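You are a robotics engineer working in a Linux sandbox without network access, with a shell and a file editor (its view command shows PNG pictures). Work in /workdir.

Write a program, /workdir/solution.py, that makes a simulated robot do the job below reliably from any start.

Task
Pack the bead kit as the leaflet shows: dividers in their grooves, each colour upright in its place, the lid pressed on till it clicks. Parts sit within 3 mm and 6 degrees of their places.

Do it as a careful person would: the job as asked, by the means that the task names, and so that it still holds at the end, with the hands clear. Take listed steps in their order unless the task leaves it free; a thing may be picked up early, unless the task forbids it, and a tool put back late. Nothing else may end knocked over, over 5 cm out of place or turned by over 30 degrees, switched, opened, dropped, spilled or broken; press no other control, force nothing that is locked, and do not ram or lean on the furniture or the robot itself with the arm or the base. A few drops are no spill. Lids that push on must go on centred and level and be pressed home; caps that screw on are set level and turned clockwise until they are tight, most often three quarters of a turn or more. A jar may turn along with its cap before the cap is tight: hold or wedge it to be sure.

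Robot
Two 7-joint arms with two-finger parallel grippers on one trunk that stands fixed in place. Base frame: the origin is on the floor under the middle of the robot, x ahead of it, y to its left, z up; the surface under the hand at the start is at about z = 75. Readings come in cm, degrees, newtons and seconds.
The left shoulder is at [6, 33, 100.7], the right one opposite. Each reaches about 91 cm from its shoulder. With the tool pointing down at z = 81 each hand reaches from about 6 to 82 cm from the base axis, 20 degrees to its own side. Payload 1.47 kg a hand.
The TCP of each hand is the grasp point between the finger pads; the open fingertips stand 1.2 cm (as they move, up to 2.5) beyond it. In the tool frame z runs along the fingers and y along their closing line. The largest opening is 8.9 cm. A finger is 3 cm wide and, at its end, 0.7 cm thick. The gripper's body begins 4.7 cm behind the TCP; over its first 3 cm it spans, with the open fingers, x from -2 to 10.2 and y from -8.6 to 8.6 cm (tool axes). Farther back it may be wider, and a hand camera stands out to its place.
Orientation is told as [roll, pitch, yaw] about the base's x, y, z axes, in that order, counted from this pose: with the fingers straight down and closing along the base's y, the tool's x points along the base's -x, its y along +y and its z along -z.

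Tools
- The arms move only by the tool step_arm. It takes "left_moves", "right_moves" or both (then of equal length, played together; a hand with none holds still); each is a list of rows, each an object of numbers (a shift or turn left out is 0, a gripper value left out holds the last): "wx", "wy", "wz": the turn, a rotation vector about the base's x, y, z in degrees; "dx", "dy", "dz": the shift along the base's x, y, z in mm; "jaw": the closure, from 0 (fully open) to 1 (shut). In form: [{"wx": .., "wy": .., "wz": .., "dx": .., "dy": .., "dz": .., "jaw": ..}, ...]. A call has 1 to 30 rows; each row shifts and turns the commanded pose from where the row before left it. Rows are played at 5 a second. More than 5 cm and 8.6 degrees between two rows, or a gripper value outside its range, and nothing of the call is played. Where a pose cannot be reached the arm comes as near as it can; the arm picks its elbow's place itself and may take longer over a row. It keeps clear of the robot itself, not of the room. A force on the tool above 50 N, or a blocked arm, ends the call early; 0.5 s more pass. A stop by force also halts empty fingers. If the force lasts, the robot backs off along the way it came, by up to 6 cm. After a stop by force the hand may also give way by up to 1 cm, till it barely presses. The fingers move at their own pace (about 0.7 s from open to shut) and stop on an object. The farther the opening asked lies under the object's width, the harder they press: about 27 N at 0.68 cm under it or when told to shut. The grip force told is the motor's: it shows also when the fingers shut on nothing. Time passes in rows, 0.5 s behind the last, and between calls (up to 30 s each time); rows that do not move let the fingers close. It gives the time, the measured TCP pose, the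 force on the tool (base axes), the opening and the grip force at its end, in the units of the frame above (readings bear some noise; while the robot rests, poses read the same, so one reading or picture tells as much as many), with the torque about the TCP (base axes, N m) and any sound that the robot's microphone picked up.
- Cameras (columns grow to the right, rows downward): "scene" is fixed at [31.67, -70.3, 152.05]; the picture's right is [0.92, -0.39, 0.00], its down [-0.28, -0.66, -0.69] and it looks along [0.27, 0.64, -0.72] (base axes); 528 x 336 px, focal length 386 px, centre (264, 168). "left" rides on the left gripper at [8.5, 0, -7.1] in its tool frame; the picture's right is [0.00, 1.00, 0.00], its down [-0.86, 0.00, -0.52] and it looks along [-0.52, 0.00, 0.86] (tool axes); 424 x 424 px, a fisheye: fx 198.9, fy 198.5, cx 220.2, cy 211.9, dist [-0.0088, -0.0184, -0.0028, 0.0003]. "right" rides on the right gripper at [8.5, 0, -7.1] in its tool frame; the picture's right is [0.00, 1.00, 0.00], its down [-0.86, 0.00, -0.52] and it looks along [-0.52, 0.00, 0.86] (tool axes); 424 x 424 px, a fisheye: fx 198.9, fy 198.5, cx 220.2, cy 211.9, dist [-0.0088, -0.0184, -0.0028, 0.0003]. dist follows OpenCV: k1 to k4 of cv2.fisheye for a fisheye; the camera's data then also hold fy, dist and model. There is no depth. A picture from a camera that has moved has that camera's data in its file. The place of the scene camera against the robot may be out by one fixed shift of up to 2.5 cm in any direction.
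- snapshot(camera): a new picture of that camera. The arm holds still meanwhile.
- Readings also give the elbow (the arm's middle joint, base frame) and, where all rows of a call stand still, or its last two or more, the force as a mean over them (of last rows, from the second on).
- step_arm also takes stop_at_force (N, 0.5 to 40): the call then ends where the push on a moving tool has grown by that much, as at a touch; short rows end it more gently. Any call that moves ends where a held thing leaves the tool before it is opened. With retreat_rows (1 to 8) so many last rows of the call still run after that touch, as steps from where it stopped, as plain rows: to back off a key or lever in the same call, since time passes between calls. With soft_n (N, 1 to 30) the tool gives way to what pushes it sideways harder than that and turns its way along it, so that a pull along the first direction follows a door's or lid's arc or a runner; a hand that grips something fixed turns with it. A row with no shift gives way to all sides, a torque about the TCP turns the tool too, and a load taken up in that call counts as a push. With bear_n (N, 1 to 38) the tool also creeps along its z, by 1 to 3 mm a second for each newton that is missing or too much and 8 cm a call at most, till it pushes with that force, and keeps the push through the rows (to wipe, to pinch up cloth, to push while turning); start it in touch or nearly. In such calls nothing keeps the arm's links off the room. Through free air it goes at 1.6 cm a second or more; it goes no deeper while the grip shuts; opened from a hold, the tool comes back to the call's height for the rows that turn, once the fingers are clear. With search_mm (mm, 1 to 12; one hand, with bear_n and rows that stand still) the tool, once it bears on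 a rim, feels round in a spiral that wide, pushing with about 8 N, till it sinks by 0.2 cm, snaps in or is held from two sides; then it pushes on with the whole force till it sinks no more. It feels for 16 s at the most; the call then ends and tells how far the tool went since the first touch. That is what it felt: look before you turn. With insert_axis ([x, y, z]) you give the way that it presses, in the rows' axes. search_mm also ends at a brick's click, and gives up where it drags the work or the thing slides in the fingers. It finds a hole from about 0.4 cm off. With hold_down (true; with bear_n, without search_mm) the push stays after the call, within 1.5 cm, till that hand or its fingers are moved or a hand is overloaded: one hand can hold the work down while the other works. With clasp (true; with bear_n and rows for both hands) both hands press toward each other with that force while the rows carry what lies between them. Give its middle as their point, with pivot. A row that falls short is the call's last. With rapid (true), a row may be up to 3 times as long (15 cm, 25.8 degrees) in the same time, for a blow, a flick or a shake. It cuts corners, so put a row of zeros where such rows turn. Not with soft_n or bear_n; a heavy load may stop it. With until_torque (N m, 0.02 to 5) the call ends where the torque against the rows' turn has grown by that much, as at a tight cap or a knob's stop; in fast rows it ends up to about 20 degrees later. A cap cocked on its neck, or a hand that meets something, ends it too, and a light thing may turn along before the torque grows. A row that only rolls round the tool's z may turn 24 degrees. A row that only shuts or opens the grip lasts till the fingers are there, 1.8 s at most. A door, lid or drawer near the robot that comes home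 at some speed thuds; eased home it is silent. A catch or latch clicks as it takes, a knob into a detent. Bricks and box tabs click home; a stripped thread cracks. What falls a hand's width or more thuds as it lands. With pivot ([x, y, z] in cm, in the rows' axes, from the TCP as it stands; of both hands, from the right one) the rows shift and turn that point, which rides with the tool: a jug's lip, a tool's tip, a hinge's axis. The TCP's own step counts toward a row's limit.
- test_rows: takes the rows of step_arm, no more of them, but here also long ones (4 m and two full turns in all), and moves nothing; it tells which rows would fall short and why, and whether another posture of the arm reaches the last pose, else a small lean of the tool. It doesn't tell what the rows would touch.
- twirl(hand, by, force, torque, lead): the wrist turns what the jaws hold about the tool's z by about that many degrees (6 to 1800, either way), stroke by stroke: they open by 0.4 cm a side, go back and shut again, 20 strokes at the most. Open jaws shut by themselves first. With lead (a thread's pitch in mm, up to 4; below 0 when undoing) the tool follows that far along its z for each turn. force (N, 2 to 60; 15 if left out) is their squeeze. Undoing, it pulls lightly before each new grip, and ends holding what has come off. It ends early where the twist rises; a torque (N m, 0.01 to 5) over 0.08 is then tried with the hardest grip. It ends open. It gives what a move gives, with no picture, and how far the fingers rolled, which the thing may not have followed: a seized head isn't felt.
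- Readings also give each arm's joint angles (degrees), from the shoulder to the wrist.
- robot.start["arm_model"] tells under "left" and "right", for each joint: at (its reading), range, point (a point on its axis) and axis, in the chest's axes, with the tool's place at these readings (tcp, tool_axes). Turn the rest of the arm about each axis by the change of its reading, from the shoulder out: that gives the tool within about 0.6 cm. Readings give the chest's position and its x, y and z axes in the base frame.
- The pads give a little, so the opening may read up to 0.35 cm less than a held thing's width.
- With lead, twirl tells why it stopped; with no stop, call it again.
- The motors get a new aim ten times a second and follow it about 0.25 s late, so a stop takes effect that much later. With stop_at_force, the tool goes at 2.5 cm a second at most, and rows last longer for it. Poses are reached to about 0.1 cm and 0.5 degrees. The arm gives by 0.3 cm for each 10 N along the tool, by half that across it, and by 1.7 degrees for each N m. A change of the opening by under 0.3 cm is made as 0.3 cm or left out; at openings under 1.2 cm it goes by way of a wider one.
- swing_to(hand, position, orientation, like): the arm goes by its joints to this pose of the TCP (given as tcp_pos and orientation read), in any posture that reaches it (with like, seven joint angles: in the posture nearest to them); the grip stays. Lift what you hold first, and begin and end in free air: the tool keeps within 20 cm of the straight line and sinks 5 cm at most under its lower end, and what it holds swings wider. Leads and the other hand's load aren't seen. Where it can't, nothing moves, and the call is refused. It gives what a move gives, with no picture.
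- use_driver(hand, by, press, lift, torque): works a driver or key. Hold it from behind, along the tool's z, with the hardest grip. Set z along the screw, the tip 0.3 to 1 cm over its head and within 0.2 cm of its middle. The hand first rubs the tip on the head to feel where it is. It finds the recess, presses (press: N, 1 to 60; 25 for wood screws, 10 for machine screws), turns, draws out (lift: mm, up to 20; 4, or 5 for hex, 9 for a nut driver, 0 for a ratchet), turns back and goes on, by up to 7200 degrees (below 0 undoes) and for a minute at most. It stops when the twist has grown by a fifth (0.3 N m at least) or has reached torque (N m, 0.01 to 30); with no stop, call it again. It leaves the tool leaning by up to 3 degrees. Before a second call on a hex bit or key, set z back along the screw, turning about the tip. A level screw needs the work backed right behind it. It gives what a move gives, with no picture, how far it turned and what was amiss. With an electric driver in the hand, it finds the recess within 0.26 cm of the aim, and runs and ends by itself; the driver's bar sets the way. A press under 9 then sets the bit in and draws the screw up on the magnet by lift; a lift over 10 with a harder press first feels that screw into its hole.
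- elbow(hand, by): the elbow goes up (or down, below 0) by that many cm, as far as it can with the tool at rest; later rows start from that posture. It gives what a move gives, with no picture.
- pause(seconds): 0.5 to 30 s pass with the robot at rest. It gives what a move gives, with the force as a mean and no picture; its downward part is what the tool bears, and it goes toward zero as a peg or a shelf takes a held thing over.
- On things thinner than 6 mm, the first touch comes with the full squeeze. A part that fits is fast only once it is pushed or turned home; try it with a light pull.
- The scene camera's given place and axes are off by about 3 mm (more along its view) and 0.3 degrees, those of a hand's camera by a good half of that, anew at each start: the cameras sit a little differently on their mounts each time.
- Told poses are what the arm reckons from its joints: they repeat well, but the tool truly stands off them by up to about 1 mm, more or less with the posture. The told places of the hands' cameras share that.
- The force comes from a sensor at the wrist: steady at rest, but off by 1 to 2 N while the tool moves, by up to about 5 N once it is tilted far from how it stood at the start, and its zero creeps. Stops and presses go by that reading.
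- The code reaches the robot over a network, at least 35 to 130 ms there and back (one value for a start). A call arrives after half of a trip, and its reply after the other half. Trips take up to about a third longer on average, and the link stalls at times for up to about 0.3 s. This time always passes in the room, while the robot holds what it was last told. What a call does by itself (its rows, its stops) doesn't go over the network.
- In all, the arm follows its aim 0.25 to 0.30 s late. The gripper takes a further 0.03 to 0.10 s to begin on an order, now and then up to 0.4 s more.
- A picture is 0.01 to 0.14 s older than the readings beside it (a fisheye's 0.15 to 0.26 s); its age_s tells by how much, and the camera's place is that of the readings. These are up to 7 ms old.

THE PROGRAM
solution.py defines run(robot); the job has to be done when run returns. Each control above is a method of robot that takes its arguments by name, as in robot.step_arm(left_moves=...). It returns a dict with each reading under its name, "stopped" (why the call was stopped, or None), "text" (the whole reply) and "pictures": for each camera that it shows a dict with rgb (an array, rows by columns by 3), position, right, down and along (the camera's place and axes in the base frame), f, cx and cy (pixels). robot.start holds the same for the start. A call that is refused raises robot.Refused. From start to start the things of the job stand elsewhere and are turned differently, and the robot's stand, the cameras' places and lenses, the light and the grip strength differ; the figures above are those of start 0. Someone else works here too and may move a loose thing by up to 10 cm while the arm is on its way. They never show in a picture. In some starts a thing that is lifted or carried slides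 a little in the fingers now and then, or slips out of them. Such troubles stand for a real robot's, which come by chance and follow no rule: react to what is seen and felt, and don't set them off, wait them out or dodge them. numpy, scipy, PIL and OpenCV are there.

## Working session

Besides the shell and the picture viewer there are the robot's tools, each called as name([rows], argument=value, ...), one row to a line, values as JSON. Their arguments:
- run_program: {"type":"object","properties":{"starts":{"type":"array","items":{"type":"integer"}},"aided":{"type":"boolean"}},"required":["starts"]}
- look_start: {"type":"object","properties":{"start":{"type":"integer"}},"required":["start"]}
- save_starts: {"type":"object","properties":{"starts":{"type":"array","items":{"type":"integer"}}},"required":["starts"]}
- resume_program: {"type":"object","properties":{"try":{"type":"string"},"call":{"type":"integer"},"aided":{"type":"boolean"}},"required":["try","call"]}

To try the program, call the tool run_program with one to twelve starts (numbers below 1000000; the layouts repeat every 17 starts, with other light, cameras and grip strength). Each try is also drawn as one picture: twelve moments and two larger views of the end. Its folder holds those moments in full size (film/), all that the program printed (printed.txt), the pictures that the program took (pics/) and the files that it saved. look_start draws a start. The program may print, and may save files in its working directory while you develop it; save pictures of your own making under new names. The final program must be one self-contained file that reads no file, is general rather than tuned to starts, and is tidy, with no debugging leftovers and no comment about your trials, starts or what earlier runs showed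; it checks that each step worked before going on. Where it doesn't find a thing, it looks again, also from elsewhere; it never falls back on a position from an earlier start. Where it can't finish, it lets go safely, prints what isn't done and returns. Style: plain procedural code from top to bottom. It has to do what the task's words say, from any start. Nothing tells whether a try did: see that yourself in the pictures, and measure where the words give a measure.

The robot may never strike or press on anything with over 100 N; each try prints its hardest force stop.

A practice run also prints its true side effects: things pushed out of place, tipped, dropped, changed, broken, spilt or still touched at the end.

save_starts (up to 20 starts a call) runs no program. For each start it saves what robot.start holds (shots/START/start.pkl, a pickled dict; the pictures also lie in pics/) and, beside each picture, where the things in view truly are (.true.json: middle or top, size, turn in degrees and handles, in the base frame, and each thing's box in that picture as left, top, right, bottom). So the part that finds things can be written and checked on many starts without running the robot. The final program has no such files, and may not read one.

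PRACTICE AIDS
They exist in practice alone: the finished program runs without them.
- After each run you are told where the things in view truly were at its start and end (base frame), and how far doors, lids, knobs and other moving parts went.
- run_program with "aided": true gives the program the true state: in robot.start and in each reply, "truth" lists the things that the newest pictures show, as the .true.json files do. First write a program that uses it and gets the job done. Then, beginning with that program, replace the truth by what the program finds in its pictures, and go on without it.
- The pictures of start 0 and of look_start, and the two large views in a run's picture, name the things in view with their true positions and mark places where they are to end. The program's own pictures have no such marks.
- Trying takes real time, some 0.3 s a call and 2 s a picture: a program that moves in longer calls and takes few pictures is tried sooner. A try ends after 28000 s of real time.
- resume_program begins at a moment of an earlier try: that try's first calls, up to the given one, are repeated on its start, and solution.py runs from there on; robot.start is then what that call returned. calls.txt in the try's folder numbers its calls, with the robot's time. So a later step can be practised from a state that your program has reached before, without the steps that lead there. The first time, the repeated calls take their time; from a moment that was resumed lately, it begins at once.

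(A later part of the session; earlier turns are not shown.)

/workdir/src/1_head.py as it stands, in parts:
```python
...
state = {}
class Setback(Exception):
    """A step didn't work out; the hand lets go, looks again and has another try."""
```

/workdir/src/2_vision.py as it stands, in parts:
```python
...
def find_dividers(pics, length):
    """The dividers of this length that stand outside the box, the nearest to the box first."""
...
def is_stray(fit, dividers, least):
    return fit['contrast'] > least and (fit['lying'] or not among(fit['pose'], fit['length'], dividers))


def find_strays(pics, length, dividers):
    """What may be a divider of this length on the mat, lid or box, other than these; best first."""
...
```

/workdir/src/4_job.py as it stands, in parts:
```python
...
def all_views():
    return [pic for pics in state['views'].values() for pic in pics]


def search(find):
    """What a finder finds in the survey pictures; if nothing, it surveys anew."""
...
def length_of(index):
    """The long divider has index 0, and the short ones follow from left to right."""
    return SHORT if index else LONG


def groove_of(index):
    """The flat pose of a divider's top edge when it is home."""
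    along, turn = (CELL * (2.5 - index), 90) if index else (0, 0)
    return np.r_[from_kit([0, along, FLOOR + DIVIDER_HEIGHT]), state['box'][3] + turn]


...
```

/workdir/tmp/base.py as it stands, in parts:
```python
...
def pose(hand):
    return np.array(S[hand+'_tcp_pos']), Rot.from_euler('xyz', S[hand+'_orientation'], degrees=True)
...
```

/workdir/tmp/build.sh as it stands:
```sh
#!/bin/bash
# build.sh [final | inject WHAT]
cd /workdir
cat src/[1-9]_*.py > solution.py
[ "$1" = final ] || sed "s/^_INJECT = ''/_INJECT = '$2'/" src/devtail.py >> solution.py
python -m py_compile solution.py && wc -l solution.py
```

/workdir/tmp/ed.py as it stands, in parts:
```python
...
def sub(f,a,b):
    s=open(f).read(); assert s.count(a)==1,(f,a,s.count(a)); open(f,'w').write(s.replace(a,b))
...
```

```bash
cd /workdir; sed -n 331,650p src/4_job.py; cat src/devtail.py
```

```text
        pose = search(lambda pics: next((pose for pose in find_dividers(pics, length) if all(
            np.linalg.norm(pose[:2] - taken[:2]) > 1.5 for taken in state['taken'])), None))
    insert_divider(pick_divider(pose, length, groove_of(index)), index)
    state['taken'].append(pose)
    if not divider_is_home(index):
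        raise Setback('the divider is not in its grooves')


# ---------------------------------------------------------------- packs and reels

def cell_of(index):
    return from_kit([CELL * (0.5 - index // 5), CELL * (2 - index % 5), FLOOR + HEIGHT / 2])


def note_rounds(pics):
    """Notes the packs and reels that are still to be packed, leaving out false finds."""
    wanted = [kind for index, kind in enumerate(LEAFLET) if index not in state['packed']]
    known = [cell_of(index) for index in state['packed']]
    state['lid'], state['loose'] = find_lid(pics), []
    for kind in dict.fromkeys(wanted):
        things = find_rounds(pics, kind)
        for thing in things:
            thing['quality'] -= sum(0.15 for missed in state['missed'] if missed['kind'] == kind
                                    and np.linalg.norm(missed['centre'] - thing['centre']) < 2)
        for thing in sorted(things, key=lambda thing: -thing['quality']):
            if (kind in wanted and thing['quality'] > 0.45
                    and all(np.linalg.norm(thing['centre'] - place) > 2.4 for place in known)):
                state['loose'].append(thing)
                known.append(thing['centre'])
                wanted.remove(kind)


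def choose_round(index, pics=None):
    """The loose thing for a cell; of two reels, the one on the cell's side."""
    if pics is not None:
        note_rounds(pics)
    side = np.sign(to_kit(cell_of(index))[1])
    things = [thing for thing in state['loose'] if thing['kind'] == LEAFLET[index]]
    return max(things, default=None, key=lambda thing: (
        min(thing['quality'], 0.8) + 0.15 * side * np.sign(to_kit(thing['centre'])[1])))


def clearance(places, own, inside=False, dividers=()):
    """How far places in or outside the box are from whatever stands as high, but the thing at own."""
    beyond = outside(places, state['box'], BOX_HALF)
    gaps = [(-beyond - WALL if inside else beyond, RIM),
            (outside(abs(to_kit(places)), np.r_[BOX_HALF, 0, 0] - [0.2, 0.2, 0, 0], 1.2), HOLDER)]
    gaps += [(outside(places, pose, (0.7, length / 2 - 0.7)), MAT + 0.8) for pose, length in state['racks']]
    gaps += [(outside(places, pose, (0.1, length / 2)), pose[2] - 0.3) for pose, length in dividers]
    if state['lid'] is not None:
        gaps += [(outside(places, state['lid'], LID_HALF), MAT + LID_PLATE),
                 (outside(places, state['lid'], (0.6, 3.3)), MAT + LID_HANDLE)]
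    centres = [cell_of(index) for index in state['packed']]
    centres += [thing['centre'] for thing in state['loose']]
    gaps += [(np.linalg.norm((places - centre)[..., :2], axis=-1) - RADIUS, centre[2] + RADIUS)
             for centre in centres if np.linalg.norm(centre - own) > 2]
    return np.min([np.where(places[..., 2] < top + 0.2, gap, 99) for gap, top in gaps], 0)


def free_spot(hand, thing, hands):
    """A clear place on the hand's half of the mat that these hands all reach."""
    spots = grid(np.arange(-16, 8.0), SIDE[hand] * np.arange(16, 29.0), MAT).reshape(-1, 3)
    places = from_kit(spots)
    strains = [max(36 - stretch(hand, place), 0) + sum(strain(one, place, margin=2) for one in hands)
               for place in places]
    score = np.minimum(clearance(places, thing['centre']), 5.5) - strains - 0.03 * abs(spots[:, 1])
    return places[score.argmax()]


def plan_fingers(centre, tips, yaw):
    """Finds room for a finger on each side. Returns the room, the tips' middle and the opening."""
    gaps = np.arange(0.05, 0.75, 0.05)
    rooms, faces = [], []
    for side in (1, -1):
        fingers = grid(np.linspace(-1.5, 1.5, 5), side * (RADIUS + gaps + FINGER / 2), 0)
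        room = clearance(tips + turned(fingers, yaw), centre, in_box(centre)).min(0) - FINGER / 2
        best = np.minimum(room, gaps).argmax()
        rooms.append(min(room[best], gaps[best]))
        faces.append(RADIUS + gaps[best])
    return min(rooms), tips + (faces[0] - faces[1]) / 2 * heading(yaw + 90), sum(faces)


def plan_grasp(hand, thing):
    """The pose in which to grip a pack or reel, the opening, and the room for the fingers."""
    centre, tilt = thing['centre'], thing['tilt']
    if tilt >= 90 and thing.get('laid'):
        yaw = thing['yaw'] + 180 if tilt == 90 else state['box'][3] + 90 * SIDE[hand]
        tips = centre + 0.4 * axis_of(tilt, thing['yaw']) + 0.5 * tool_axes([0, -25, yaw])[2]
        return tool_pose(tips, wrist_yaw(hand, centre, yaw), -25), 4.6, 0.7
    tips = centre - {0: -0.6, 28: 0.0, 180: -0.6}.get(tilt, 0.8) * UP
    sunk = in_box(centre) and tips[2] < FLOOR + DIVIDER_HEIGHT + 0.3
    if sunk:
        tips[2] = FLOOR + DIVIDER_HEIGHT + 0.1
    turns = np.arange(0, 360, {28: 180, 58: 180, 90: 90}.get(tilt, 10))
    first = thing['yaw'] if tilt % 180 else state['box'][3]
    plans = []
    for turn, shift in product(turns, (0, 0.9, -0.9)):
        yaw, by_ends = wrist_yaw(hand, centre, first + turn), tilt == 90 and turn % 180 != 0
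        if sunk and not by_ends and tilt == 90:
            continue
        room, middle, opening = plan_fingers(centre, tips + shift * heading(yaw), yaw)
        camera = to_kit(centre - 10 * heading(yaw))[0]
        wound = SIDE[hand] * (yaw - azimuth(hand, centre))
        for pitch in (0, -10, 10, -20, 20):
            cost = (abs(pitch) / 30 - 2 * room - 10 * min(room, 0.1) + abs(wound - 35) / 300
                    + max(10 - wound, wound - 320, 0) / 30 + max(camera - 14, 0) / 3
                    + strain(hand, centre, yaw, pitch) + 2.5 * by_ends + 2 * abs(shift))
            plans.append((cost, tool_pose(middle, yaw, pitch), opening, room))
    return min(plans, key=lambda plan: plan[0])[1:]


def grasp_round(hand, thing):
    """Grips a thing. One that leaves no room for the fingers is drawn clear instead."""
    centre = thing['centre']
    goal, opening, room = plan_grasp(hand, thing)
    if room < 0.04:
        ways = 1.2 * np.array([heading(way) for way in range(0, 360, 15)])
        way = ways[clearance(centre + ways - UP, centre, in_box(centre)).argmax()]
        nudge(hand, centre + HEIGHT / 2 * UP, way, state['box'][3])
        return False
    travel(hand, raised(goal, 3.8), opening)
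    if not feel_in(hand, goal, 2.6 if thing['tilt'] else 1.3, 0.55, 0):
        raise Setback('the fingers are held up')
    grip(hand, centre, 2.4, 3.7)
    return True


def pick_round(hand, thing):
    """Looks at a thing from the side and from just above, updates its pose, and grips it."""
    for _ in range(5):
        goal = plan_grasp(hand, thing)[0]
        above = drawn_back(goal, 4.2)
        easy = from_kit([-6, SIDE[hand] * 14, 0])
        aside = min((thing['centre'] + side * 12 * heading(goal[5] + 90) for side in (1, -1)),
                    key=lambda place: np.linalg.norm((place - easy)[:2]))
        aside = view_pose(hand, *to_kit(aside)[:2], max(TRAVEL, above[2]))
        travel(hand, np.r_[aside[:5], goal[5]], opening=4.6)
        pics = [look(hand)]
        travel(hand, above)
        pics.append(look(hand))
        seen = fit_round(pics, thing['kind'], thing['centre'])
        latest = fit_round(pics[1:], thing['kind'], seen['centre'], 0.4)
        if min(seen['quality'], latest['quality']) < 0.45:
            state['missed'].append(thing)
            raise Setback('it is not where it was')
        thing.update(seen)
        change = plan_grasp(hand, thing)[0] - goal
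        if np.linalg.norm(change[:3]) < 1.2 and grasp_round(hand, thing):
            rise(hand, max(TRAVEL - 1, goal[2] + 1.5))
            return
    raise Setback('it gives no hold')


def set_aside(hand, thing, hands):
    """Sets the held thing down on a free place: upright if it can, else ready to be stood up."""
    _, _, _, _, pitch, yaw = state['aim'][hand]
    place, outward = free_spot(hand, thing, hands), state['box'][3] + 90 * SIDE[hand]
    lean = thing['tilt'] * round(heading(thing['yaw']) @ heading(yaw))
    if thing.get('laid') and thing['tilt'] >= 90:
        place, yaw, pitch, tilt = thing['centre'], outward, 52, thing['tilt'] - 90
    elif thing['tilt'] >= 58:
        yaw, tilt = wrist_yaw(hand, place, yaw + outward + 180 - thing['yaw']), max(thing['tilt'], 90)
    else:
        yaw = outward if lean else azimuth(hand, place) + 35 * SIDE[hand]
        pitch, tilt = np.clip(pitch - lean, -25, 50), 0
    centre = np.r_[place[:2], MAT + RADIUS]
    goal = carrying_pose(hand, centre, yaw, pitch)
    move(hand, raised(goal, max(TRAVEL - 1 - goal[2], 5)), 2.0, rest=0)
    move(hand, raised(goal, 1.8), 1.5, rest=0)
    lower(hand, goal[2] - 1.2)
    thing.update(centre=centre, tilt=tilt, yaw=outward + 180, laid=True)
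    release(hand, 4.8)
    move(hand, raised(drawn_back(state['aim'][hand], 2), 2), 1.0, rest=0)


def stand_in_cell(hand, index):
    hover = carrying_pose(hand, cell_of(index), state['box'][3], 0)
    move(hand, raised(hover, TRAVEL - 0.5 - hover[2]), 2.5, rest=3)
    measure_box(look(hand))
    goal = carrying_pose(hand, cell_of(index), state['box'][3], 0)
    move(hand, raised(goal, 2.4), 1.5, rest=0)
    line_up(hand, raised(goal, 1.0))
    lower(hand, goal[2] - 0.3)
    release(hand, state['width'] + 0.38)
    rise(hand, TRAVEL - 1, 1.0)


def centre_in_cell(index, allowed):
    """Looks into a cell and slides its thing to the middle. Tells whether it stands there."""
    state['packed'].discard(index)
    hand, doubtful = hand_for(cell_of(index)), state['stale']
    for tries in range(6):
        pic = look_down(hand, cell_of(index))
        centre, quality = fit_top(pic, LEAFLET[index], cell_of(index))
        miss = np.linalg.norm(centre - cell_of(index))
        if quality < 0.6 or miss > 1.4 or fit_round([pic], LEAFLET[index], centre, 0.4)['tilt']:
            return False
        if miss < allowed + 0.015 * tries and not doubtful:
            state['packed'].add(index)
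            return True
        top = nudge(hand, centre + HEIGHT / 2 * UP, cell_of(index) - centre, state['box'][3])
        if abs(top - FLOOR - HEIGHT) > 0.25:
            return False
        doubtful = False
    raise Setback('it is off the middle of its cell')


def put_round(index):
    thing = None if state['stale'] else choose_round(index)
    if state['stale'] and centre_in_cell(index, 0.12):
        return
    thing = thing or search(lambda pics: choose_round(index, pics))
    for _ in range(6):
        hand = nearer_hand(thing['centre'])
        able = [one for one in SIDE if strain(one, cell_of(index)) + strain(one, thing['centre']) == 0]
        if thing['tilt'] == 0 and able and hand not in able:
            hand = able[0]
        pick_round(hand, thing)
        square = abs(state['aim'][hand][4]) < 1 and abs(state['held'][0]) < 0.6
        if thing['tilt'] == 0 and hand in able and square:
            break
        set_aside(hand, thing, {hand, nearer_hand(cell_of(index))})
    else:
        raise Setback('it will not stand up')
    stand_in_cell(hand, index)
    state['loose'] = [other for other in state['loose'] if other is not thing]
    if not centre_in_cell(index, 0.12):
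        raise Setback('it does not stand in its cell')


def check_round(index):
    """Makes sure that a packed thing has kept its place."""
    if state['stale']:
        put_round(index)
    elif not centre_in_cell(index, 0.17):
        raise Setback('it no longer stands in its cell')


# ---------------------------------------------------------------- lid

def put_lid():
    pose = search(find_lid)
    hand = nearer_hand(state['box'])
    handle = (LID_HANDLE - LID_PLATE) * UP
    for height in (8, 2):
        yaw = wrist_yaw(hand, pose, pose[3] + 90, 180)
        travel(hand, tool_pose(pose[:3] + handle + height * UP, yaw), opening=4)
        pic = look(hand)
        pose, quality = fit_outline(pic, pic['white'], rectangle(LID_HALF), pose, 10)
        if quality < 0.5:
            raise Setback('the lid is not where it was')
    yaw = wrist_yaw(hand, pose, pose[3] + 90, 180)
    goal = tool_pose(pose[:3] + handle - 1.6 * UP, yaw)
    line_up(hand, raised(goal, 1.8))
    lower(hand, goal[2], 4, 0.6)
    grip(hand, pose[:3], 0.9, 1.5)

    yaw = wrist_yaw(hand, state['box'], state['box'][3] + 90, 180)
    goal = carrying_pose(hand, from_kit([0, 0, RIM + 0.3]), yaw, 0)
    rise(hand, goal[2] + 3, 1.0)
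    move(hand, raised(goal, 3), 1.5)
    feel_in(hand, goal, 1.6, 0.6)
    release(hand, 3)
    press_lid(hand)


def press_lid(hand):
    top = RIM + 0.3 + LID_HANDLE - LID_PLATE + TIP
    rise(hand, top + 1.2)
    set_opening(hand, 0)
    if not lower(hand, top - 0.6, 4) or pose_of(hand)[2] > top + 0.35:
        raise Setback('the lid does not sit level on the box')
    for force in (12, 20, 26, 32, 38, 38):
        play(hand, state['aim'][hand], 1.0, rest=8, bear_n=force)
        if 'snap' in state['reading']['text']:
            rise(hand, TRAVEL + 4)
            return
    raise Setback('the lid does not click')


# ---------------------------------------------------------------- the job

def attempt(what, step, *arguments):
    """Does a step, with fresh looks after each setback. Tells whether it got done."""
    state['stale'] = False
    for _ in range(7):
        try:
            step(*arguments)
            return True
        except Setback as setback:
            print('%s: %s.' % (what, setback))
            state['stale'] = True
            state['views'].clear()
            if state['busy']:
                let_go(state['busy'])
    return False


def run(robot):
    state.clear()
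    state.update(robot=robot, reading=robot.start, views={}, busy=None, held=None, taken=[],
                 mount={}, cast={}, packed=set(), loose=[], missed=[])
    state['aim'] = {hand: pose_of(hand) for hand in SIDE}
    steps = [('looking round', get_ready), ('long divider', put_divider, 0)]
    steps += [('short divider %d' % n, put_divider, n) for n in range(1, 5)]
    steps += [('cell %d (%s)' % (n + 1, kind), put_round, n) for n, kind in enumerate(LEAFLET)]
    steps += [('check of cell %d' % (n + 1), check_round, n) for n in (9, 4, 3, 8, 7, 2, 1, 6, 5, 0)]
    steps += [('lid', put_lid)]
    for done, step in enumerate(steps):
        if not attempt(*step):
            print('Not done: %s and the %d steps after it.' % (step[0], len(steps) - done - 1))
            break
    else:
        print('The kit is packed and its lid has clicked.')
    if state['busy']:
        attempt('moving clear', park, state['busy'])


# ================================================================ development only
import pickle, traceback, warnings, time
np.set_printoptions(suppress=True, linewidth=220, precision=2)
_STOP = False
_SN = []; _LOG = open('log.txt', 'w'); _T = {'truth': [], 'known': [], 'elbow': -99, 'tag': ''}
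def _log(*a): print(*a, file=_LOG, flush=True)
def _fmt(v):
        return '{%s}' % ' '.join('%s=%s' % (k, _fmt(x)) for k, x in v.items()) if 'rgb' not in v else 'pic%s' % v.get('n', '')
    if isinstance(v, np.ndarray): return str(np.round(v, 2)) if v.size < 8 else 'arr'
    if isinstance(v, (list, tuple)): return '(%s)' % ', '.join(_fmt(x) for x in v)
    if isinstance(v, float): return '%.2f' % v
    return getattr(v, '__name__', str(v))
class _Proxy:
    def __init__(self, robot): self.r = robot; self.start = robot.start; self.Refused = robot.Refused
    def snapshot(self, camera):
        r = self.r.snapshot(camera=camera); rd = state['reading']
        r['pictures'][camera]['n'] = len(_SN)
        _SN.append(dict(pic=r['pictures'][camera], cam=camera, tag=_T['tag'], truth=r.get('truth', []), pos=rd.get(camera + '_tcp_pos'), ori=rd.get(camera + '_orientation'),
                        op=rd.get(camera + '_opening'), off=state['offset'].get(camera), mount=state['mount'].get(camera), box=np.array(state.get('box', [0] * 4)), lid=state.get('lid')))
        _log('  snap', len(_SN) - 1, camera)
        for t in r.get('truth', []):
            if 'centre' not in t or not any(k in t['name'] for k in ('pack', 'reel', 'divider', 'lid')): continue
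            if all(k['name'] != t['name'] or np.linalg.norm(np.subtract(k['centre'], t['centre'])) > 0.15 or abs(k['tilt'] - t['tilt']) > 2 for k in _T['known']):
                _T['known'].append(t); _log('     TRUTH', t['name'], t['centre'], t['yaw'], t['tilt'])
        return r
    def __getattr__(self, name):
        def f(**kw):
            r = getattr(self.r, name)(**kw)
            h = kw['hand'] if 'hand' in kw else 'left' if 'left_moves' in kw else 'right' if 'right_moves' in kw else state['busy'] or 'left'
            if 'left_elbow' in r: _T['elbow'] = max(_T['elbow'], r['left_elbow'][1] - state.get('box', [0, 0])[1])
            extra = [l for l in r['text'].split('\n') if not l.startswith(('left', 'right', 'chest', 'time', 'stopped', 'stops so'))]
            st = r['stopped'] or ''
            _log('   %.0f' % r['time_s'], h[0], r[h + '_tcp_pos'], r[h + '_orientation'], 'F', r[h + '_wrist_force'], 'op', r[h + '_opening'], 'ey', r[h + '_elbow'][1], 'j3', r[h + '_joint angles'][2], 'j7', r[h + '_joint angles'][6], name if name != 'step_arm' else '',
                 'TOUCH' if 'as much as was asked' in st else st[:120], extra or '')
            return r
        return f
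def _wrap(name, tag=False, extra=None):
    g = globals()[name]
    def f(*a, **k):
        if tag: _T['tag'] = name; _log('>>', name, _fmt(a))
        try: r = g(*a, **k)
        except Setback as e: _log('!! SETBACK in', name, e); raise
        if not tag: _log('  =', name, _fmt(a[:3]) if extra != 'noargs' else '', '->', _fmt(r), extra() if callable(extra) else '')
        return r
    f.__name__ = name; globals()[name] = f
for _n in _TAGS if '_TAGS' in globals() else ('calibrate', 'survey', 'put_divider', 'divider_is_home', 'recover_divider', 'hand_over', 'set_on_lid', 'grip_stray', 'drag_stray', 'pick_divider', 'put_round', 'pick_round', 'grasp_round', 'set_aside', 'stand_in_cell', 'centre_in_cell', 'put_lid', 'press_lid', 'let_go', 'feel_in', 'wiggle'): _wrap(_n, True)
for _n in ('camera_offset', 'fit_top', 'plan_divider', 'free_spot', 'nudge', 'look_at_stray'): _wrap(_n)
_wrap('plan_stray_grip', extra='noargs'); _wrap('find_strays', extra='noargs')
_wrap('fit_outline', extra='noargs'); _wrap('plan_grasp', extra='noargs')
for _n in ('find_dividers', 'find_lid'): _wrap(_n, extra=lambda: _fmt([c for c, p in state['contrasts']]))
_fr = fit_round
def fit_round(pics, kind, place, spacing=0.2):
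    r = _fr(pics, kind, place, spacing)
    if len(pics) < 3: _log('  = fit_round', len(pics), _fmt(r), _fmt(np.array([f[0] for f in state['fits']])))
    return r
_wrap('note_rounds', extra=lambda: '\n      ' + '\n      '.join(_fmt(t) for t in state['loose']))
if _STOP:
    def put_divider(*a): raise SystemExit
_INJECT = ''
_RNG = np.random.default_rng(); _DONE = set()
def _drop(hand, goal, step, pick):
    """carry toward goal and lose the load on the way; pick(points) -> allowed mask"""
    start = state['aim'][hand]; n = int(np.ceil(max(np.linalg.norm((goal - start)[:3]) / step, np.linalg.norm((goal - start)[3:]) / 8, 1)))
    f = np.linspace(0, 1, 200); P = start + f[:, None] * (goal - start); t = _RNG.choice(f[pick(P[:, :3])])
    k = max(int(np.ceil(t * n)), 1); end = start + (goal - start) * t * (k + 1) / k
    R = Rotation.from_euler('xyz', np.linspace(start, end, k + 2)[:, 3:], degrees=True)
    rows = [dict(zip(('dx', 'dy', 'dz', 'wx', 'wy', 'wz'), map(float, (*(end - start)[:3] * 10 / (k + 1), *w)))) for w in (R[1:] * R[:-1].inv()).as_rotvec(degrees=True)]
    rows[k]['jaw'] = float(1 - (state['width'] + 1.5) / FULL_OPENING)
    call('step_arm', **{hand + '_moves': rows}); state['aim'][hand] = end
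    _log('## DROP at', to_kit((start + t * (goal - start))[:3])); rise(hand, end[2] + 2); set_opening(hand, 0)
    raise Setback('injected drop')
if 'round' in _INJECT:
    _sic = stand_in_cell
    def stand_in_cell(hand, index):
        if ('r', index) not in _DONE:
            _DONE.add(('r', index)); hover = carrying_pose(hand, cell_of(index), state['box'][3], 0)
            _drop(hand, raised(hover, TRAVEL - 0.5 - hover[2]), 2.5, lambda P: outside(P, state['box'], BOX_HALF) < 1.0)
        _sic(hand, index)
if 'divider' in _INJECT:
    _ins = insert_divider
    def insert_divider(hand, index):
        if ('d', index) not in _DONE and (index or 'long' in _INJECT):
            _DONE.add(('d', index)); _, _, _, _, pitch, yaw = state['aim'][hand]
            yaw += wrap(groove_of(index)[3] + 90 - yaw, 180)
            hover = carrying_pose(hand, groove_of(index)[:3] + (RIM - FLOOR + 1.7) * UP, yaw, pitch)
            rise(hand, hover[2], 1.0)
            _drop(hand, hover, 2.0, lambda P: np.ones(len(P), bool))
        _ins(hand, index)
    def put_round(index): raise SystemExit
_run = run
def run(robot):
    _T['known'] += [t for t in robot.start.get('truth', []) if 'centre' in t and 'tilt' in t]
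    for t in _T['known']: _log('     TRUTH', t['name'], t['centre'], t['yaw'], t['tilt'])
    try: _run(_Proxy(robot))
    except SystemExit: pass
    except BaseException: _log(traceback.format_exc()); raise
    finally:
        print('elbow %.1f time %.0f pics %d' % (_T['elbow'], state['reading']['time_s'], len(_SN)))
        pickle.dump(_SN, open('snaps.pkl', 'wb'))
```

```bash
cd /workdir; ls runs | tail -8; cat tmp/ed.py; cat tmp/show.py; grep -n "pick_divider" -A8 runs/036_start65/log.txt | grep -E "pick_divider|fit_outline|snap|TRUTH|SETBACK" | cut -c1-200 | tail -40
```

```text
035_start61
035_start62
035_start63
036_start58
036_start62
036_start64
036_start65
036_start66
import re
H,V,M,J,D=['/workdir/src/'+f for f in ('1_head.py','2_vision.py','3_motion.py','4_job.py','devtail.py')]
def sub(f,a,b):
    s=open(f).read(); assert s.count(a)==1,(f,a,s.count(a)); open(f,'w').write(s.replace(a,b))
def func(f,name,b):
    s=open(f).read(); m=re.search(r'^def %s\(.*?\n\n\n'%name,s,re.S|re.M); open(f,'w').write(s.replace(m[0],b.rstrip('\n')+'\n\n\n' if b else ''))
import sys; sys.path.insert(0,'/workdir/tmp')
from ds import *; from cam import *
# usage: show.py run out scale cols idx...
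sn=load_run('/workdir/runs/'+sys.argv[1]); sc=float(sys.argv[3]); cols=int(sys.argv[4])
ims=[]
for i in sys.argv[5:]:
    s=sn[int(i)]; im=cv2.resize(s['pic']['rgb'],None,fx=sc,fy=sc,interpolation=cv2.INTER_CUBIC)
    cv2.putText(im,'%s %s %s'%(i,s['tag'],s['cam']),(2,14),0,0.5,(255,255,0),1); ims.append(im)
H=max(i.shape[0] for i in ims);W=max(i.shape[1] for i in ims)
ims=[cv2.copyMakeBorder(i,0,H-i.shape[0],0,W-i.shape[1],0) for i in ims]
while len(ims)%cols: ims.append(np.zeros_like(ims[0]))
save(sys.argv[2],np.vstack([np.hstack(ims[i:i+cols]) for i in range(0,len(ims),cols)]))
445-  snap 84 left
446-     TRUTH short divider [40.8, 2.7, 78.7] 0.0 0
447-  = fit_outline  -> ([ 40.87   2.76  79.62 -90.17], 0.55) 
448:!! SETBACK in pick_divider the divider is not where it was
449-!! SETBACK in put_divider the divider is not where it was
455-  snap 85 left
456-  = fit_outline  -> ([53.92 -4.9  79.8   0.01], 1.00) 
519:>> pick_divider ([ 40.72   2.64  79.62 -90.  ], 9.70, [53.92 -2.45 78.6  90.01])
523-  snap 99 left
524-  = fit_outline  -> ([ 40.8    2.72  79.62 -89.79], 0.74) 
582:>> pick_divider ([56.86 25.55 78.2  88.1 ], 9.70, [53.91 -7.35 78.6  90.1 ])
587-  snap 112 left
588-  = fit_outline  -> ([56.94 25.57 78.2  90.01], 1.00) 
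691:>> pick_divider ([40.64  2.65 79.62 90.  ], 9.70, [53.84 -7.34 78.6  90.01])
697-  snap 127 left
698-     TRUTH short divider [54.0, 5.2, 78.6] -13.0 0
699-  = fit_outline  -> ([39.36  2.62 79.62 90.43], 0.10) 
700:!! SETBACK in pick_divider the divider is not where it was
701-!! SETBACK in put_divider the divider is not where it was
707-  snap 128 left
708-  = fit_outline  -> ([53.89 -4.9  79.8   0.24], 1.00) 
775:>> pick_divider ([ 40.69   2.59  79.62 -90.  ], 9.70, [53.9  -7.35 78.6  90.24])
779-  snap 142 left
780-     TRUTH short divider [40.9, 2.5, 78.7] 0.0 0
781-  = fit_outline  -> ([ 40.95   2.57  79.62 -89.34], 0.95) 
969:>> pick_divider ([ 40.83   2.51  79.62 -90.  ], 9.70, [ 53.76 -12.42  78.6   89.87])
973-  snap 189 left
974-  = fit_outline  -> ([ 41.     2.57  79.62 -90.03], 0.45) 
975:!! SETBACK in pick_divider the divider is not where it was
976-!! SETBACK in put_divider the divider is not where it was
982-  snap 190 left
983-  = fit_outline  -> ([53.84 -4.88 79.8   0.19], 1.00) 
1046:>> pick_divider ([ 40.64   2.63  79.62 -90.  ], 9.70, [ 53.87 -12.23  78.6   90.19])
1050-  snap 204 left
1051-  = fit_outline  -> ([ 40.76   2.63  79.62 -89.88], 0.62) 
1145:>> pick_divider ([ 40.62 -12.35  79.62 -90.  ], 9.70, [ 53.83 -12.24  78.6   90.02])
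1160:!! SETBACK in pick_divider the divider is not where it was
1161-!! SETBACK in put_divider the divider is not where it was
1167-  snap 220 right
1168-  = fit_outline  -> ([53.79 -5.07 79.8  -0.09], 1.00) 
```

View /workdir/start0/pics/000_scene.png

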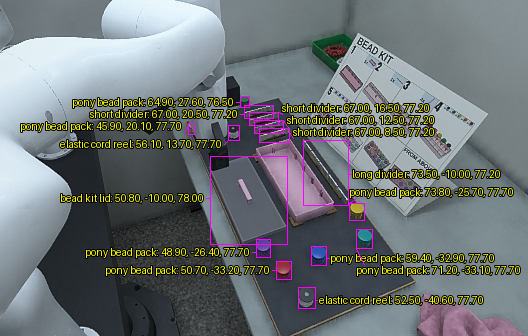

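```bash
cd /workdir; cp -r src src_v4; cat > tmp/p1.py <<'EOF'
import sys; sys.path.insert(0,'/workdir/tmp')
from ed import *
sub(J,"""pose, 10)
        if quality < 0.6:
            raise Setback('the divider is not where it was')""","""pose, 10)
        if quality < 0.4:
            raise Setback('the divider is not where it was')""")
sub(J,"""    search(find_lid)
    placed = [(groove_of(n), length_of(n)) for n in range(index)]
    known = placed + state['racks']
    looks = map(look_at_stray, find_strays(all_views(), length_of(index), known)[:3])
    stray = next((fit for fit in looks if is_stray(fit, known, 0.33)), None)
""","""    search(find_lid)
    racked = [pose for pose in find_dividers(all_views(), length_of(index))
              if any(np.linalg.norm(pose[:2] - rack[:2]) < 1 for rack, _ in state['racks'])]
    if len(racked) >= (5 - index if index else 1):
        return None
    placed = [(groove_of(n), length_of(n)) for n in range(index)]
    known = placed + state['racks']
    looks = map(look_at_stray, find_strays(all_views(), length_of(index), known)[:3])
    stray = next((fit for fit in looks if is_stray(fit, known, 0.25)), None)
""")
EOF
python tmp/p1.py; tmp/build.sh; cat tmp/res.py
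```

```text
1595 solution.py
# res.py pattern : summary of setbacks per run
import sys,glob,re
for d in sorted(glob.glob('/workdir/runs/'+sys.argv[1]+'_*')):
    try: L=open(d+'/log.txt').read()
    except FileNotFoundError: L=''
    print(d.split('/')[-1], 'nudges',L.count('= nudge'),'wiggles',L.count('>> wiggle'),'|',open(d+'/printed.txt').read().replace('\n',' | ')[:int(sys.argv[2]) if len(sys.argv)>2 else 400])
```

run_program(starts=[58,62,67,68,69,70,71,72], aided=true)

```text
start 58: the program ran to its end; ended at 914 s after 615 calls; force stops 0; side effects: none; picture: runs/037_start58/film.png
truly, at the start (base frame, cm): long divider middle [63.5, 0.0, 77.2], turned -90.0 degrees; short divider middle [57.0, 18.5, 77.2], turned 0.0 degrees; short divider middle [57.0, 22.5, 77.2], turned 0.0 degrees; short divider middle [57.0, 26.5, 77.2], turned 0.0 degrees; short divider middle [57.0, 30.5, 77.2], turned 0.0 degrees; pony bead pack middle [47.3, -32.6, 77.7], turned 147.0 degrees; pony bead pack middle [39.4, 16.4, 77.7], turned 16.0 degrees; pony bead pack middle [59.4, -19.9, 77.7], turned 149.0 degrees; pony bead pack middle [36.4, 21.7, 77.7], turned -161.0 degrees; elastic cord reel middle [41.0, -27.3, 77.7], turned 66.0 degrees; elastic cord reel middle [37.5, 33.1, 77.7], turned -111.0 degrees; pony bead pack middle [70.1, 30.3, 76.6], turned -95.0 degrees; pony bead pack middle [50.7, -16.4, 77.7], turned -52.0 degrees; pony bead pack middle [61.8, -33.5, 77.7], turned -154.0 degrees; pony bead pack middle [66.3, -15.5, 77.7], turned -105.0 degrees; bead kit lid middle [40.8, 0.0, 78.0], turned -90.0 degrees
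truly, at the end (base frame, cm): long divider middle [54.1, 0.1, 77.6], turned -90.0 degrees; short divider middle [54.1, 7.4, 77.6], turned 0.0 degrees; short divider middle [54.1, 2.5, 77.6], turned 0.0 degrees; short divider middle [54.1, -2.4, 77.6], turned 0.0 degrees; short divider middle [54.1, -7.3, 77.6], turned 0.0 degrees; pony bead pack middle [56.5, 9.8, 78.1], turned 175.0 degrees; pony bead pack middle [56.5, 4.9, 78.1], turned 5.0 degrees; pony bead pack middle [56.6, 0.0, 78.1], turned 170.0 degrees; pony bead pack middle [56.6, -4.8, 78.1], turned -172.0 degrees; elastic cord reel middle [56.5, -9.7, 78.1], turned 100.0 degrees; elastic cord reel middle [51.7, 9.8, 78.1], turned -148.0 degrees; pony bead pack middle [51.6, 5.0, 78.1], turned 134.0 degrees; pony bead pack middle [51.7, 0.0, 78.1], turned -52.0 degrees; pony bead pack middle [51.6, -4.9, 78.1], turned -117.0 degrees; pony bead pack middle [51.6, -9.8, 78.1], turned -78.0 degrees; bead kit lid middle [54.1, 0.1, 80.4], turned -90.0 degrees
cell 1 (red): the box is not where it was.
The kit is packed and its lid has clicked.
elbow 37.1 time 914 pics 108

start 62: the program ran to its end; ended at 1245 s after 776 calls; force stops 0; side effects: none; picture: runs/037_start62/film.png
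truly, at the start (base frame, cm): long divider middle [73.5, 10.0, 77.2], turned -90.0 degrees; short divider middle [67.0, 28.5, 77.2], turned 0.0 degrees; short divider middle [67.0, 32.5, 77.2], turned 0.0 degrees; short divider middle [67.0, 36.5, 77.2], turned 0.0 degrees; short divider middle [67.0, 40.5, 77.2], turned 0.0 degrees; pony bead pack middle [75.7, -21.5, 77.7], turned 10.0 degrees; pony bead pack middle [62.2, 45.9, 77.7], turned -127.0 degrees; pony bead pack middle [50.3, -8.7, 77.7], turned 17.0 degrees; pony bead pack middle [45.7, 28.2, 77.7], turned -128.0 degrees; elastic cord reel middle [59.1, -23.5, 77.7], turned 123.0 degrees; elastic cord reel middle [57.0, 40.1, 77.7], turned 163.0 degrees; pony bead pack middle [75.8, 43.1, 77.7], turned 68.0 degrees; pony bead pack middle [62.2, -8.4, 77.7], turned 28.0 degrees; pony bead pack middle [48.4, -19.0, 77.7], turned 174.0 degrees; pony bead pack middle [75.2, -11.2, 77.7], turned 90.0 degrees; bead kit lid middle [47.4, 9.9, 78.0], turned -88.0 degrees
truly, at the end (base frame, cm): long divider middle [64.1, 10.0, 77.6], turned -90.0 degrees; short divider middle [64.1, 17.4, 77.6], turned 0.0 degrees; short divider middle [64.1, 12.5, 77.6], turned 0.0 degrees; short divider middle [64.1, 7.6, 77.6], turned 0.0 degrees; short divider middle [64.1, 2.7, 77.6], turned 0.0 degrees; pony bead pack middle [66.5, 19.8, 78.1], turned 35.0 degrees; pony bead pack middle [66.6, 14.8, 78.1], turned -176.0 degrees; pony bead pack middle [66.5, 10.1, 78.1], turned 27.0 degrees; pony bead pack middle [66.7, 5.1, 78.1], turned -158.0 degrees; elastic cord reel middle [66.5, 0.2, 78.1], turned 145.0 degrees; elastic cord reel middle [61.6, 19.8, 78.1], turned 124.0 degrees; pony bead pack middle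 [61.6, 14.9, 78.1], turned 28.0 degrees; pony bead pack middle [61.7, 10.2, 78.1], turned 41.0 degrees; pony bead pack middle [61.7, 5.2, 78.1], turned -167.0 degrees; pony bead pack middle [61.7, 0.2, 78.1], turned 105.0 degrees; bead kit lid middle [64.1, 10.0, 80.4], turned -90.0 degrees
cell 5 (reel): the box is not where it was.
cell 5 (reel): the box is not where it was.
cell 5 (reel): the box is not where it was.
check of cell 5: the box is not where it was.
lid: the lid is not where it was.
The kit is packed and its lid has clicked.
elbow 51.4 time 1245 pics 152

start 67: the program ran to its end; ended at 1042 s after 651 calls; force stops 0; side effects: none; picture: runs/037_start67/film.png
truly, at the start (base frame, cm): long divider middle [63.5, 0.0, 77.2], turned -90.0 degrees; short divider middle [57.0, 18.5, 77.2], turned 0.0 degrees; short divider middle [57.0, 22.5, 77.2], turned 0.0 degrees; short divider middle [57.0, 26.5, 77.2], turned 0.0 degrees; short divider middle [57.0, 30.5, 77.2], turned 0.0 degrees; pony bead pack middle [60.5, -35.5, 77.7], turned 127.0 degrees; pony bead pack middle [42.1, 34.7, 77.7], turned 60.0 degrees; pony bead pack middle [46.4, -19.3, 77.7], turned -177.0 degrees; pony bead pack middle [38.8, 23.7, 77.7], turned -68.0 degrees; elastic cord reel middle [44.5, -35.6, 77.7], turned 79.0 degrees; elastic cord reel middle [35.9, 18.1, 77.7], turned 93.0 degrees; pony bead pack middle [36.5, 29.8, 77.7], turned 81.0 degrees; pony bead pack middle [37.2, -19.8, 77.7], turned -51.0 degrees; pony bead pack middle [45.4, -28.8, 77.7], turned -137.0 degrees; pony bead pack middle [70.2, -24.7, 76.6], turned 83.0 degrees; bead kit lid middle [40.8, 0.0, 78.0], turned -90.0 degrees
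truly, at the end (base frame, cm): long divider middle [54.1, 0.1, 77.6], turned -90.0 degrees; short divider middle [54.1, 7.5, 77.6], turned 0.0 degrees; short divider middle [54.1, 2.6, 77.6], turned 0.0 degrees; short divider middle [54.1, -2.3, 77.6], turned 0.0 degrees; short divider middle [54.1, -7.3, 77.6], turned 0.0 degrees; pony bead pack middle [56.5, 9.9, 78.1], turned 169.0 degrees; pony bead pack middle [56.6, 4.9, 78.1], turned 34.0 degrees; pony bead pack middle [56.6, 0.2, 78.1], turned -157.0 degrees; pony bead pack middle [56.5, -4.8, 78.1], turned -88.0 degrees; elastic cord reel middle [56.4, -9.7, 78.1], turned 123.0 degrees; elastic cord reel middle [51.6, 9.9, 78.1], turned 145.0 degrees; pony bead pack middle [51.6, 5.0, 78.1], turned 51.0 degrees; pony bead pack middle [51.7, 0.1, 78.1], turned -36.0 degrees; pony bead pack middle [51.7, -9.7, 78.1], turned 171.0 degrees; bead kit lid middle [54.1, 0.1, 80.4], turned -90.0 degrees; pink t-shirt middle [67.5, -53.8, 77.6], its own corners (two of the hem, then the upper outer ends) [[62.0, -56.1, 75.6], [64.6, -51.4, 75.2], [68.4, -57.1, 75.1], [67.4, -39.2, 75.7]], the middle of its top edge [71.5, -49.9, 75.2], 20% lying open
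cell 2 (orange): the fingers missed it.
cell 8 (purple): it slipped out of the fingers.
The kit is packed and its lid has clicked.
elbow 34.3 time 1042 pics 122

start 68: the program ran to its end; ended at 1037 s after 648 calls; force stops 0; side effects: none; picture: runs/037_start68/film.png
truly, at the start (base frame, cm): long divider middle [73.5, -10.0, 77.2], turned -90.0 degrees; short divider middle [67.0, 8.5, 77.2], turned 0.0 degrees; short divider middle [67.0, 12.5, 77.2], turned 0.0 degrees; short divider middle [67.0, 16.5, 77.2], turned 0.0 degrees; short divider middle [67.0, 20.5, 77.2], turned 0.0 degrees; pony bead pack middle [50.7, -33.2, 77.7], turned 13.0 degrees; pony bead pack middle [56.4, 25.3, 77.7], turned 141.0 degrees; pony bead pack middle [73.8, -25.7, 77.7], turned 146.0 degrees; pony bead pack middle [64.9, 27.6, 76.5], turned 128.0 degrees; elastic cord reel middle [52.5, -40.6, 77.7], turned 134.0 degrees; elastic cord reel middle [56.1, 13.7, 77.7], turned -167.0 degrees; pony bead pack middle [45.9, 20.1, 77.7], turned -163.0 degrees; pony bead pack middle [48.9, -26.4, 77.7], turned -17.0 degrees; pony bead pack middle [59.4, -32.9, 77.7], turned -128.0 degrees; pony bead pack middle [71.2, -33.1, 77.7], turned -84.0 degrees; bead kit lid middle [50.8, -10.0, 78.0], turned -90.0 degrees
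truly, at the end (base frame, cm): long divider middle [64.2, -10.0, 77.6], turned -90.0 degrees; short divider middle [64.2, -2.7, 77.6], turned 0.0 degrees; short divider middle [64.2, -7.5, 77.6], turned 0.0 degrees; short divider middle [64.2, -12.4, 77.6], turned 0.0 degrees; short divider middle [64.2, -17.4, 77.6], turned 0.0 degrees; pony bead pack middle [66.7, -0.2, 78.1], turned 55.0 degrees; pony bead pack middle [66.6, -5.1, 78.1], turned 103.0 degrees; pony bead pack middle [66.6, -9.9, 78.1], turned 176.0 degrees; pony bead pack middle [66.7, -14.8, 78.1], turned 94.0 degrees; elastic cord reel middle [66.5, -19.8, 78.1], turned 171.0 degrees; elastic cord reel middle [61.8, -0.3, 78.1], turned -176.0 degrees; pony bead pack middle [61.8, -5.1, 78.1], turned 177.0 degrees; pony bead pack middle [61.7, -10.0, 78.1], turned 12.0 degrees; pony bead pack middle [61.9, -14.8, 78.1], turned -97.0 degrees; pony bead pack middle [61.7, -19.8, 78.1], turned -44.0 degrees; bead kit lid middle [64.2, -10.0, 80.4], turned -90.0 degrees
short divider 3: it slipped out of the fingers.
short divider 4: the divider does not go into its grooves.
The kit is packed and its lid has clicked.
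elbow 44.5 time 1037 pics 117

start 69: the program ran to its end; ended at 850 s after 572 calls; force stops 0; side effects: none; picture: runs/037_start69/film.png
truly, at the start (base frame, cm): long divider middle [63.5, -10.0, 77.2], turned -90.0 degrees; short divider middle [57.0, 8.5, 77.2], turned 0.0 degrees; short divider middle [57.0, 12.5, 77.2], turned 0.0 degrees; short divider middle [57.0, 16.5, 77.2], turned 0.0 degrees; short divider middle [57.0, 20.5, 77.2], turned 0.0 degrees; pony bead pack middle [40.1, -35.3, 77.7], turned -19.0 degrees; pony bead pack middle [34.7, 8.1, 77.7], turned -96.0 degrees; pony bead pack middle [48.8, -30.1, 77.7], turned 10.0 degrees; pony bead pack middle [55.1, 29.3, 76.6], turned -179.0 degrees; elastic cord reel middle [45.0, -41.3, 77.7], turned -145.0 degrees; elastic cord reel middle [48.6, 16.4, 77.7], turned -162.0 degrees; pony bead pack middle [42.8, 21.9, 77.7], turned 164.0 degrees; pony bead pack middle [40.2, -28.0, 77.7], turned 63.0 degrees; pony bead pack middle [63.4, -44.4, 77.7], turned 20.0 degrees; pony bead pack middle [66.3, -32.6, 77.7], turned -58.0 degrees; bead kit lid middle [40.8, -10.0, 78.0], turned -90.0 degrees
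truly, at the end (base frame, cm): long divider middle [54.1, -10.0, 77.6], turned -90.0 degrees; short divider middle [54.1, -2.6, 77.6], turned 0.0 degrees; short divider middle [54.0, -7.5, 77.6], turned 0.0 degrees; short divider middle [54.1, -12.5, 77.6], turned 0.0 degrees; short divider middle [54.1, -17.3, 77.6], turned 0.0 degrees; pony bead pack middle [56.5, -0.2, 78.1], turned 21.0 degrees; pony bead pack middle [56.5, -5.1, 78.1], turned -81.0 degrees; pony bead pack middle [56.4, -10.1, 78.1], turned 36.0 degrees; pony bead pack middle [56.5, -14.8, 78.1], turned 11.0 degrees; elastic cord reel middle [56.5, -19.7, 78.1], turned -96.0 degrees; elastic cord reel middle [51.5, -0.2, 78.1], turned -170.0 degrees; pony bead pack middle [51.7, -5.1, 78.1], turned 145.0 degrees; pony bead pack middle [51.6, -9.8, 78.1], turned 93.0 degrees; pony bead pack middle [51.6, -15.0, 78.1], turned 70.0 degrees; pony bead pack middle [51.6, -19.8, 78.1], turned -29.0 degrees; bead kit lid middle [54.0, -10.0, 80.4], turned -90.0 degrees
The kit is packed and its lid has clicked.
elbow 43.4 time 850 pics 95

start 70: the program ran to its end; ended at 830 s after 559 calls; force stops 0; side effects: none; picture: runs/037_start70/film.png
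truly, at the start (base frame, cm): long divider middle [63.5, 5.0, 77.2], turned -90.0 degrees; short divider middle [57.0, 23.5, 77.2], turned 0.0 degrees; short divider middle [57.0, 27.5, 77.2], turned 0.0 degrees; short divider middle [57.0, 31.5, 77.2], turned 0.0 degrees; short divider middle [57.0, 35.5, 77.2], turned 0.0 degrees; pony bead pack middle [60.4, -29.1, 77.7], turned 115.0 degrees; pony bead pack middle [35.8, 32.1, 77.7], turned 103.0 degrees; pony bead pack middle [57.2, -14.2, 77.7], turned 144.0 degrees; pony bead pack middle [36.5, 22.5, 77.7], turned -74.0 degrees; elastic cord reel middle [41.6, -26.8, 77.7], turned -21.0 degrees; elastic cord reel middle [55.8, 40.0, 77.7], turned -115.0 degrees; pony bead pack middle [64.6, 40.8, 77.7], turned 89.0 degrees; pony bead pack middle [40.2, -13.4, 77.7], turned 108.0 degrees; pony bead pack middle [52.1, -24.4, 77.7], turned 10.0 degrees; pony bead pack middle [65.1, -20.2, 77.7], turned -131.0 degrees; bead kit lid middle [40.8, 5.0, 78.0], turned -90.0 degrees
truly, at the end (base frame, cm): long divider middle [54.1, 5.1, 77.6], turned -90.0 degrees; short divider middle [54.1, 12.4, 77.6], turned 0.0 degrees; short divider middle [54.1, 7.5, 77.6], turned 0.0 degrees; short divider middle [54.1, 2.6, 77.6], turned 0.0 degrees; short divider middle [54.1, -2.3, 77.6], turned 0.0 degrees; pony bead pack middle [56.5, 14.9, 78.1], turned 146.0 degrees; pony bead pack middle [56.5, 9.9, 78.1], turned 74.0 degrees; pony bead pack middle [56.5, 5.0, 78.1], turned 164.0 degrees; pony bead pack middle [56.6, 0.2, 78.1], turned -94.0 degrees; elastic cord reel middle [56.4, -4.8, 78.1], turned 11.0 degrees; elastic cord reel middle [51.6, 14.9, 78.1], turned -154.0 degrees; pony bead pack middle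 [51.6, 10.0, 78.1], turned 49.0 degrees; pony bead pack middle [51.7, 5.1, 78.1], turned 107.0 degrees; pony bead pack middle [51.7, 0.1, 78.1], turned 30.0 degrees; pony bead pack middle [51.6, -4.8, 78.1], turned -111.0 degrees; bead kit lid middle [54.1, 5.1, 80.4], turned -90.0 degrees
The kit is packed and its lid has clicked.
elbow 33.0 time 830 pics 94

start 71: the program ran to its end; ended at 808 s after 567 calls; force stops 0; side effects: none; picture: runs/037_start71/film.png
truly, at the start (base frame, cm): long divider middle [68.5, -5.0, 77.2], turned -90.0 degrees; short divider middle [62.0, 13.5, 77.2], turned 0.0 degrees; short divider middle [62.0, 17.5, 77.2], turned 0.0 degrees; short divider middle [62.0, 21.5, 77.2], turned 0.0 degrees; short divider middle [62.0, 25.5, 77.2], turned 0.0 degrees; pony bead pack middle [66.8, -36.2, 77.7], turned 179.0 degrees; pony bead pack middle [47.3, 27.0, 77.7], turned 19.0 degrees; pony bead pack middle [68.6, -24.0, 77.7], turned 93.0 degrees; pony bead pack middle [45.2, 14.5, 77.7], turned -58.0 degrees; elastic cord reel middle [50.1, -36.6, 77.7], turned 146.0 degrees; elastic cord reel middle [66.4, 33.4, 76.5], turned -115.0 degrees; pony bead pack middle [54.4, 34.7, 76.6], turned 173.0 degrees; pony bead pack middle [62.5, -24.7, 77.7], turned 97.0 degrees; pony bead pack middle [43.0, -30.6, 77.7], turned 36.0 degrees; pony bead pack middle [75.0, -32.4, 76.5], turned -104.0 degrees; bead kit lid middle [45.8, -5.0, 78.0], turned -90.0 degrees
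truly, at the end (base frame, cm): long divider middle [59.1, -5.0, 77.6], turned -90.0 degrees; short divider middle [59.1, 2.3, 77.6], turned 0.0 degrees; short divider middle [59.1, -2.5, 77.6], turned 0.0 degrees; short divider middle [59.1, -7.4, 77.6], turned 0.0 degrees; short divider middle [59.1, -12.3, 77.6], turned 0.0 degrees; pony bead pack middle [61.5, 4.7, 78.1], turned -145.0 degrees; pony bead pack middle [61.6, 0.0, 78.1], turned -11.0 degrees; pony bead pack middle [61.6, -5.1, 78.1], turned 123.0 degrees; pony bead pack middle [61.6, -9.9, 78.1], turned -77.0 degrees; elastic cord reel middle [61.5, -14.8, 78.1], turned -172.0 degrees; elastic cord reel middle [56.6, 4.8, 78.1], turned -154.0 degrees; pony bead pack middle [56.6, -0.1, 78.1], turned -21.0 degrees; pony bead pack middle [56.7, -5.0, 78.1], turned 127.0 degrees; pony bead pack middle [56.6, -9.9, 78.1], turned 67.0 degrees; pony bead pack middle [56.7, -14.7, 78.1], turned -77.0 degrees; bead kit lid middle [59.1, -5.0, 80.4], turned -90.0 degrees
The kit is packed and its lid has clicked.
elbow 38.1 time 808 pics 94

start 72: the program ran to its end; ended at 886 s after 593 calls; force stops 0; side effects: none; picture: runs/037_start72/film.png
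truly, at the start (base frame, cm): long divider middle [58.5, -10.0, 77.2], turned -90.0 degrees; short divider middle [52.0, 8.5, 77.2], turned 0.0 degrees; short divider middle [52.0, 12.5, 77.2], turned 0.0 degrees; short divider middle [52.0, 16.5, 77.2], turned 0.0 degrees; short divider middle [52.0, 20.5, 77.2], turned 0.0 degrees; pony bead pack middle [32.6, -35.7, 77.7], turned -39.0 degrees; pony bead pack middle [47.0, 28.2, 76.5], turned -28.0 degrees; pony bead pack middle [56.3, -27.0, 77.7], turned -80.0 degrees; pony bead pack middle [43.1, 8.8, 77.7], turned 150.0 degrees; elastic cord reel middle [37.5, -41.8, 77.7], turned 15.0 degrees; elastic cord reel middle [64.8, 22.7, 76.6], turned 92.0 degrees; pony bead pack middle [36.0, 13.5, 77.7], turned 28.0 degrees; pony bead pack middle [48.0, -29.2, 77.7], turned -32.0 degrees; pony bead pack middle [40.1, -50.1, 76.6], turned -4.0 degrees; pony bead pack middle [64.1, -39.2, 76.5], turned 45.0 degrees; bead kit lid middle [35.8, -10.0, 78.0], turned -90.0 degrees
truly, at the end (base frame, cm): long divider middle [49.1, -10.0, 77.6], turned -90.0 degrees; short divider middle [49.1, -2.7, 77.6], turned 0.0 degrees; short divider middle [49.0, -7.6, 77.6], turned 0.0 degrees; short divider middle [49.0, -12.5, 77.6], turned 0.0 degrees; short divider middle [49.0, -17.4, 77.6], turned 0.0 degrees; pony bead pack middle [51.5, -0.2, 78.1], turned 1.0 degrees; pony bead pack middle [51.5, -5.2, 78.1], turned -58.0 degrees; pony bead pack middle [51.5, -10.1, 78.1], turned -50.0 degrees; pony bead pack middle [51.5, -15.0, 78.1], turned 150.0 degrees; elastic cord reel middle [51.4, -19.8, 78.1], turned 65.0 degrees; elastic cord reel middle [46.5, -0.2, 78.1], turned -56.0 degrees; pony bead pack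 middle [46.6, -5.1, 78.1], turned 27.0 degrees; pony bead pack middle [46.6, -10.1, 78.1], turned -2.0 degrees; pony bead pack middle [46.6, -15.0, 78.1], turned 128.0 degrees; pony bead pack middle [46.5, -19.9, 78.1], turned 84.0 degrees; bead kit lid middle [49.0, -10.0, 80.4], turned -90.0 degrees
The kit is packed and its lid has clicked.
elbow 44.7 time 886 pics 96
```

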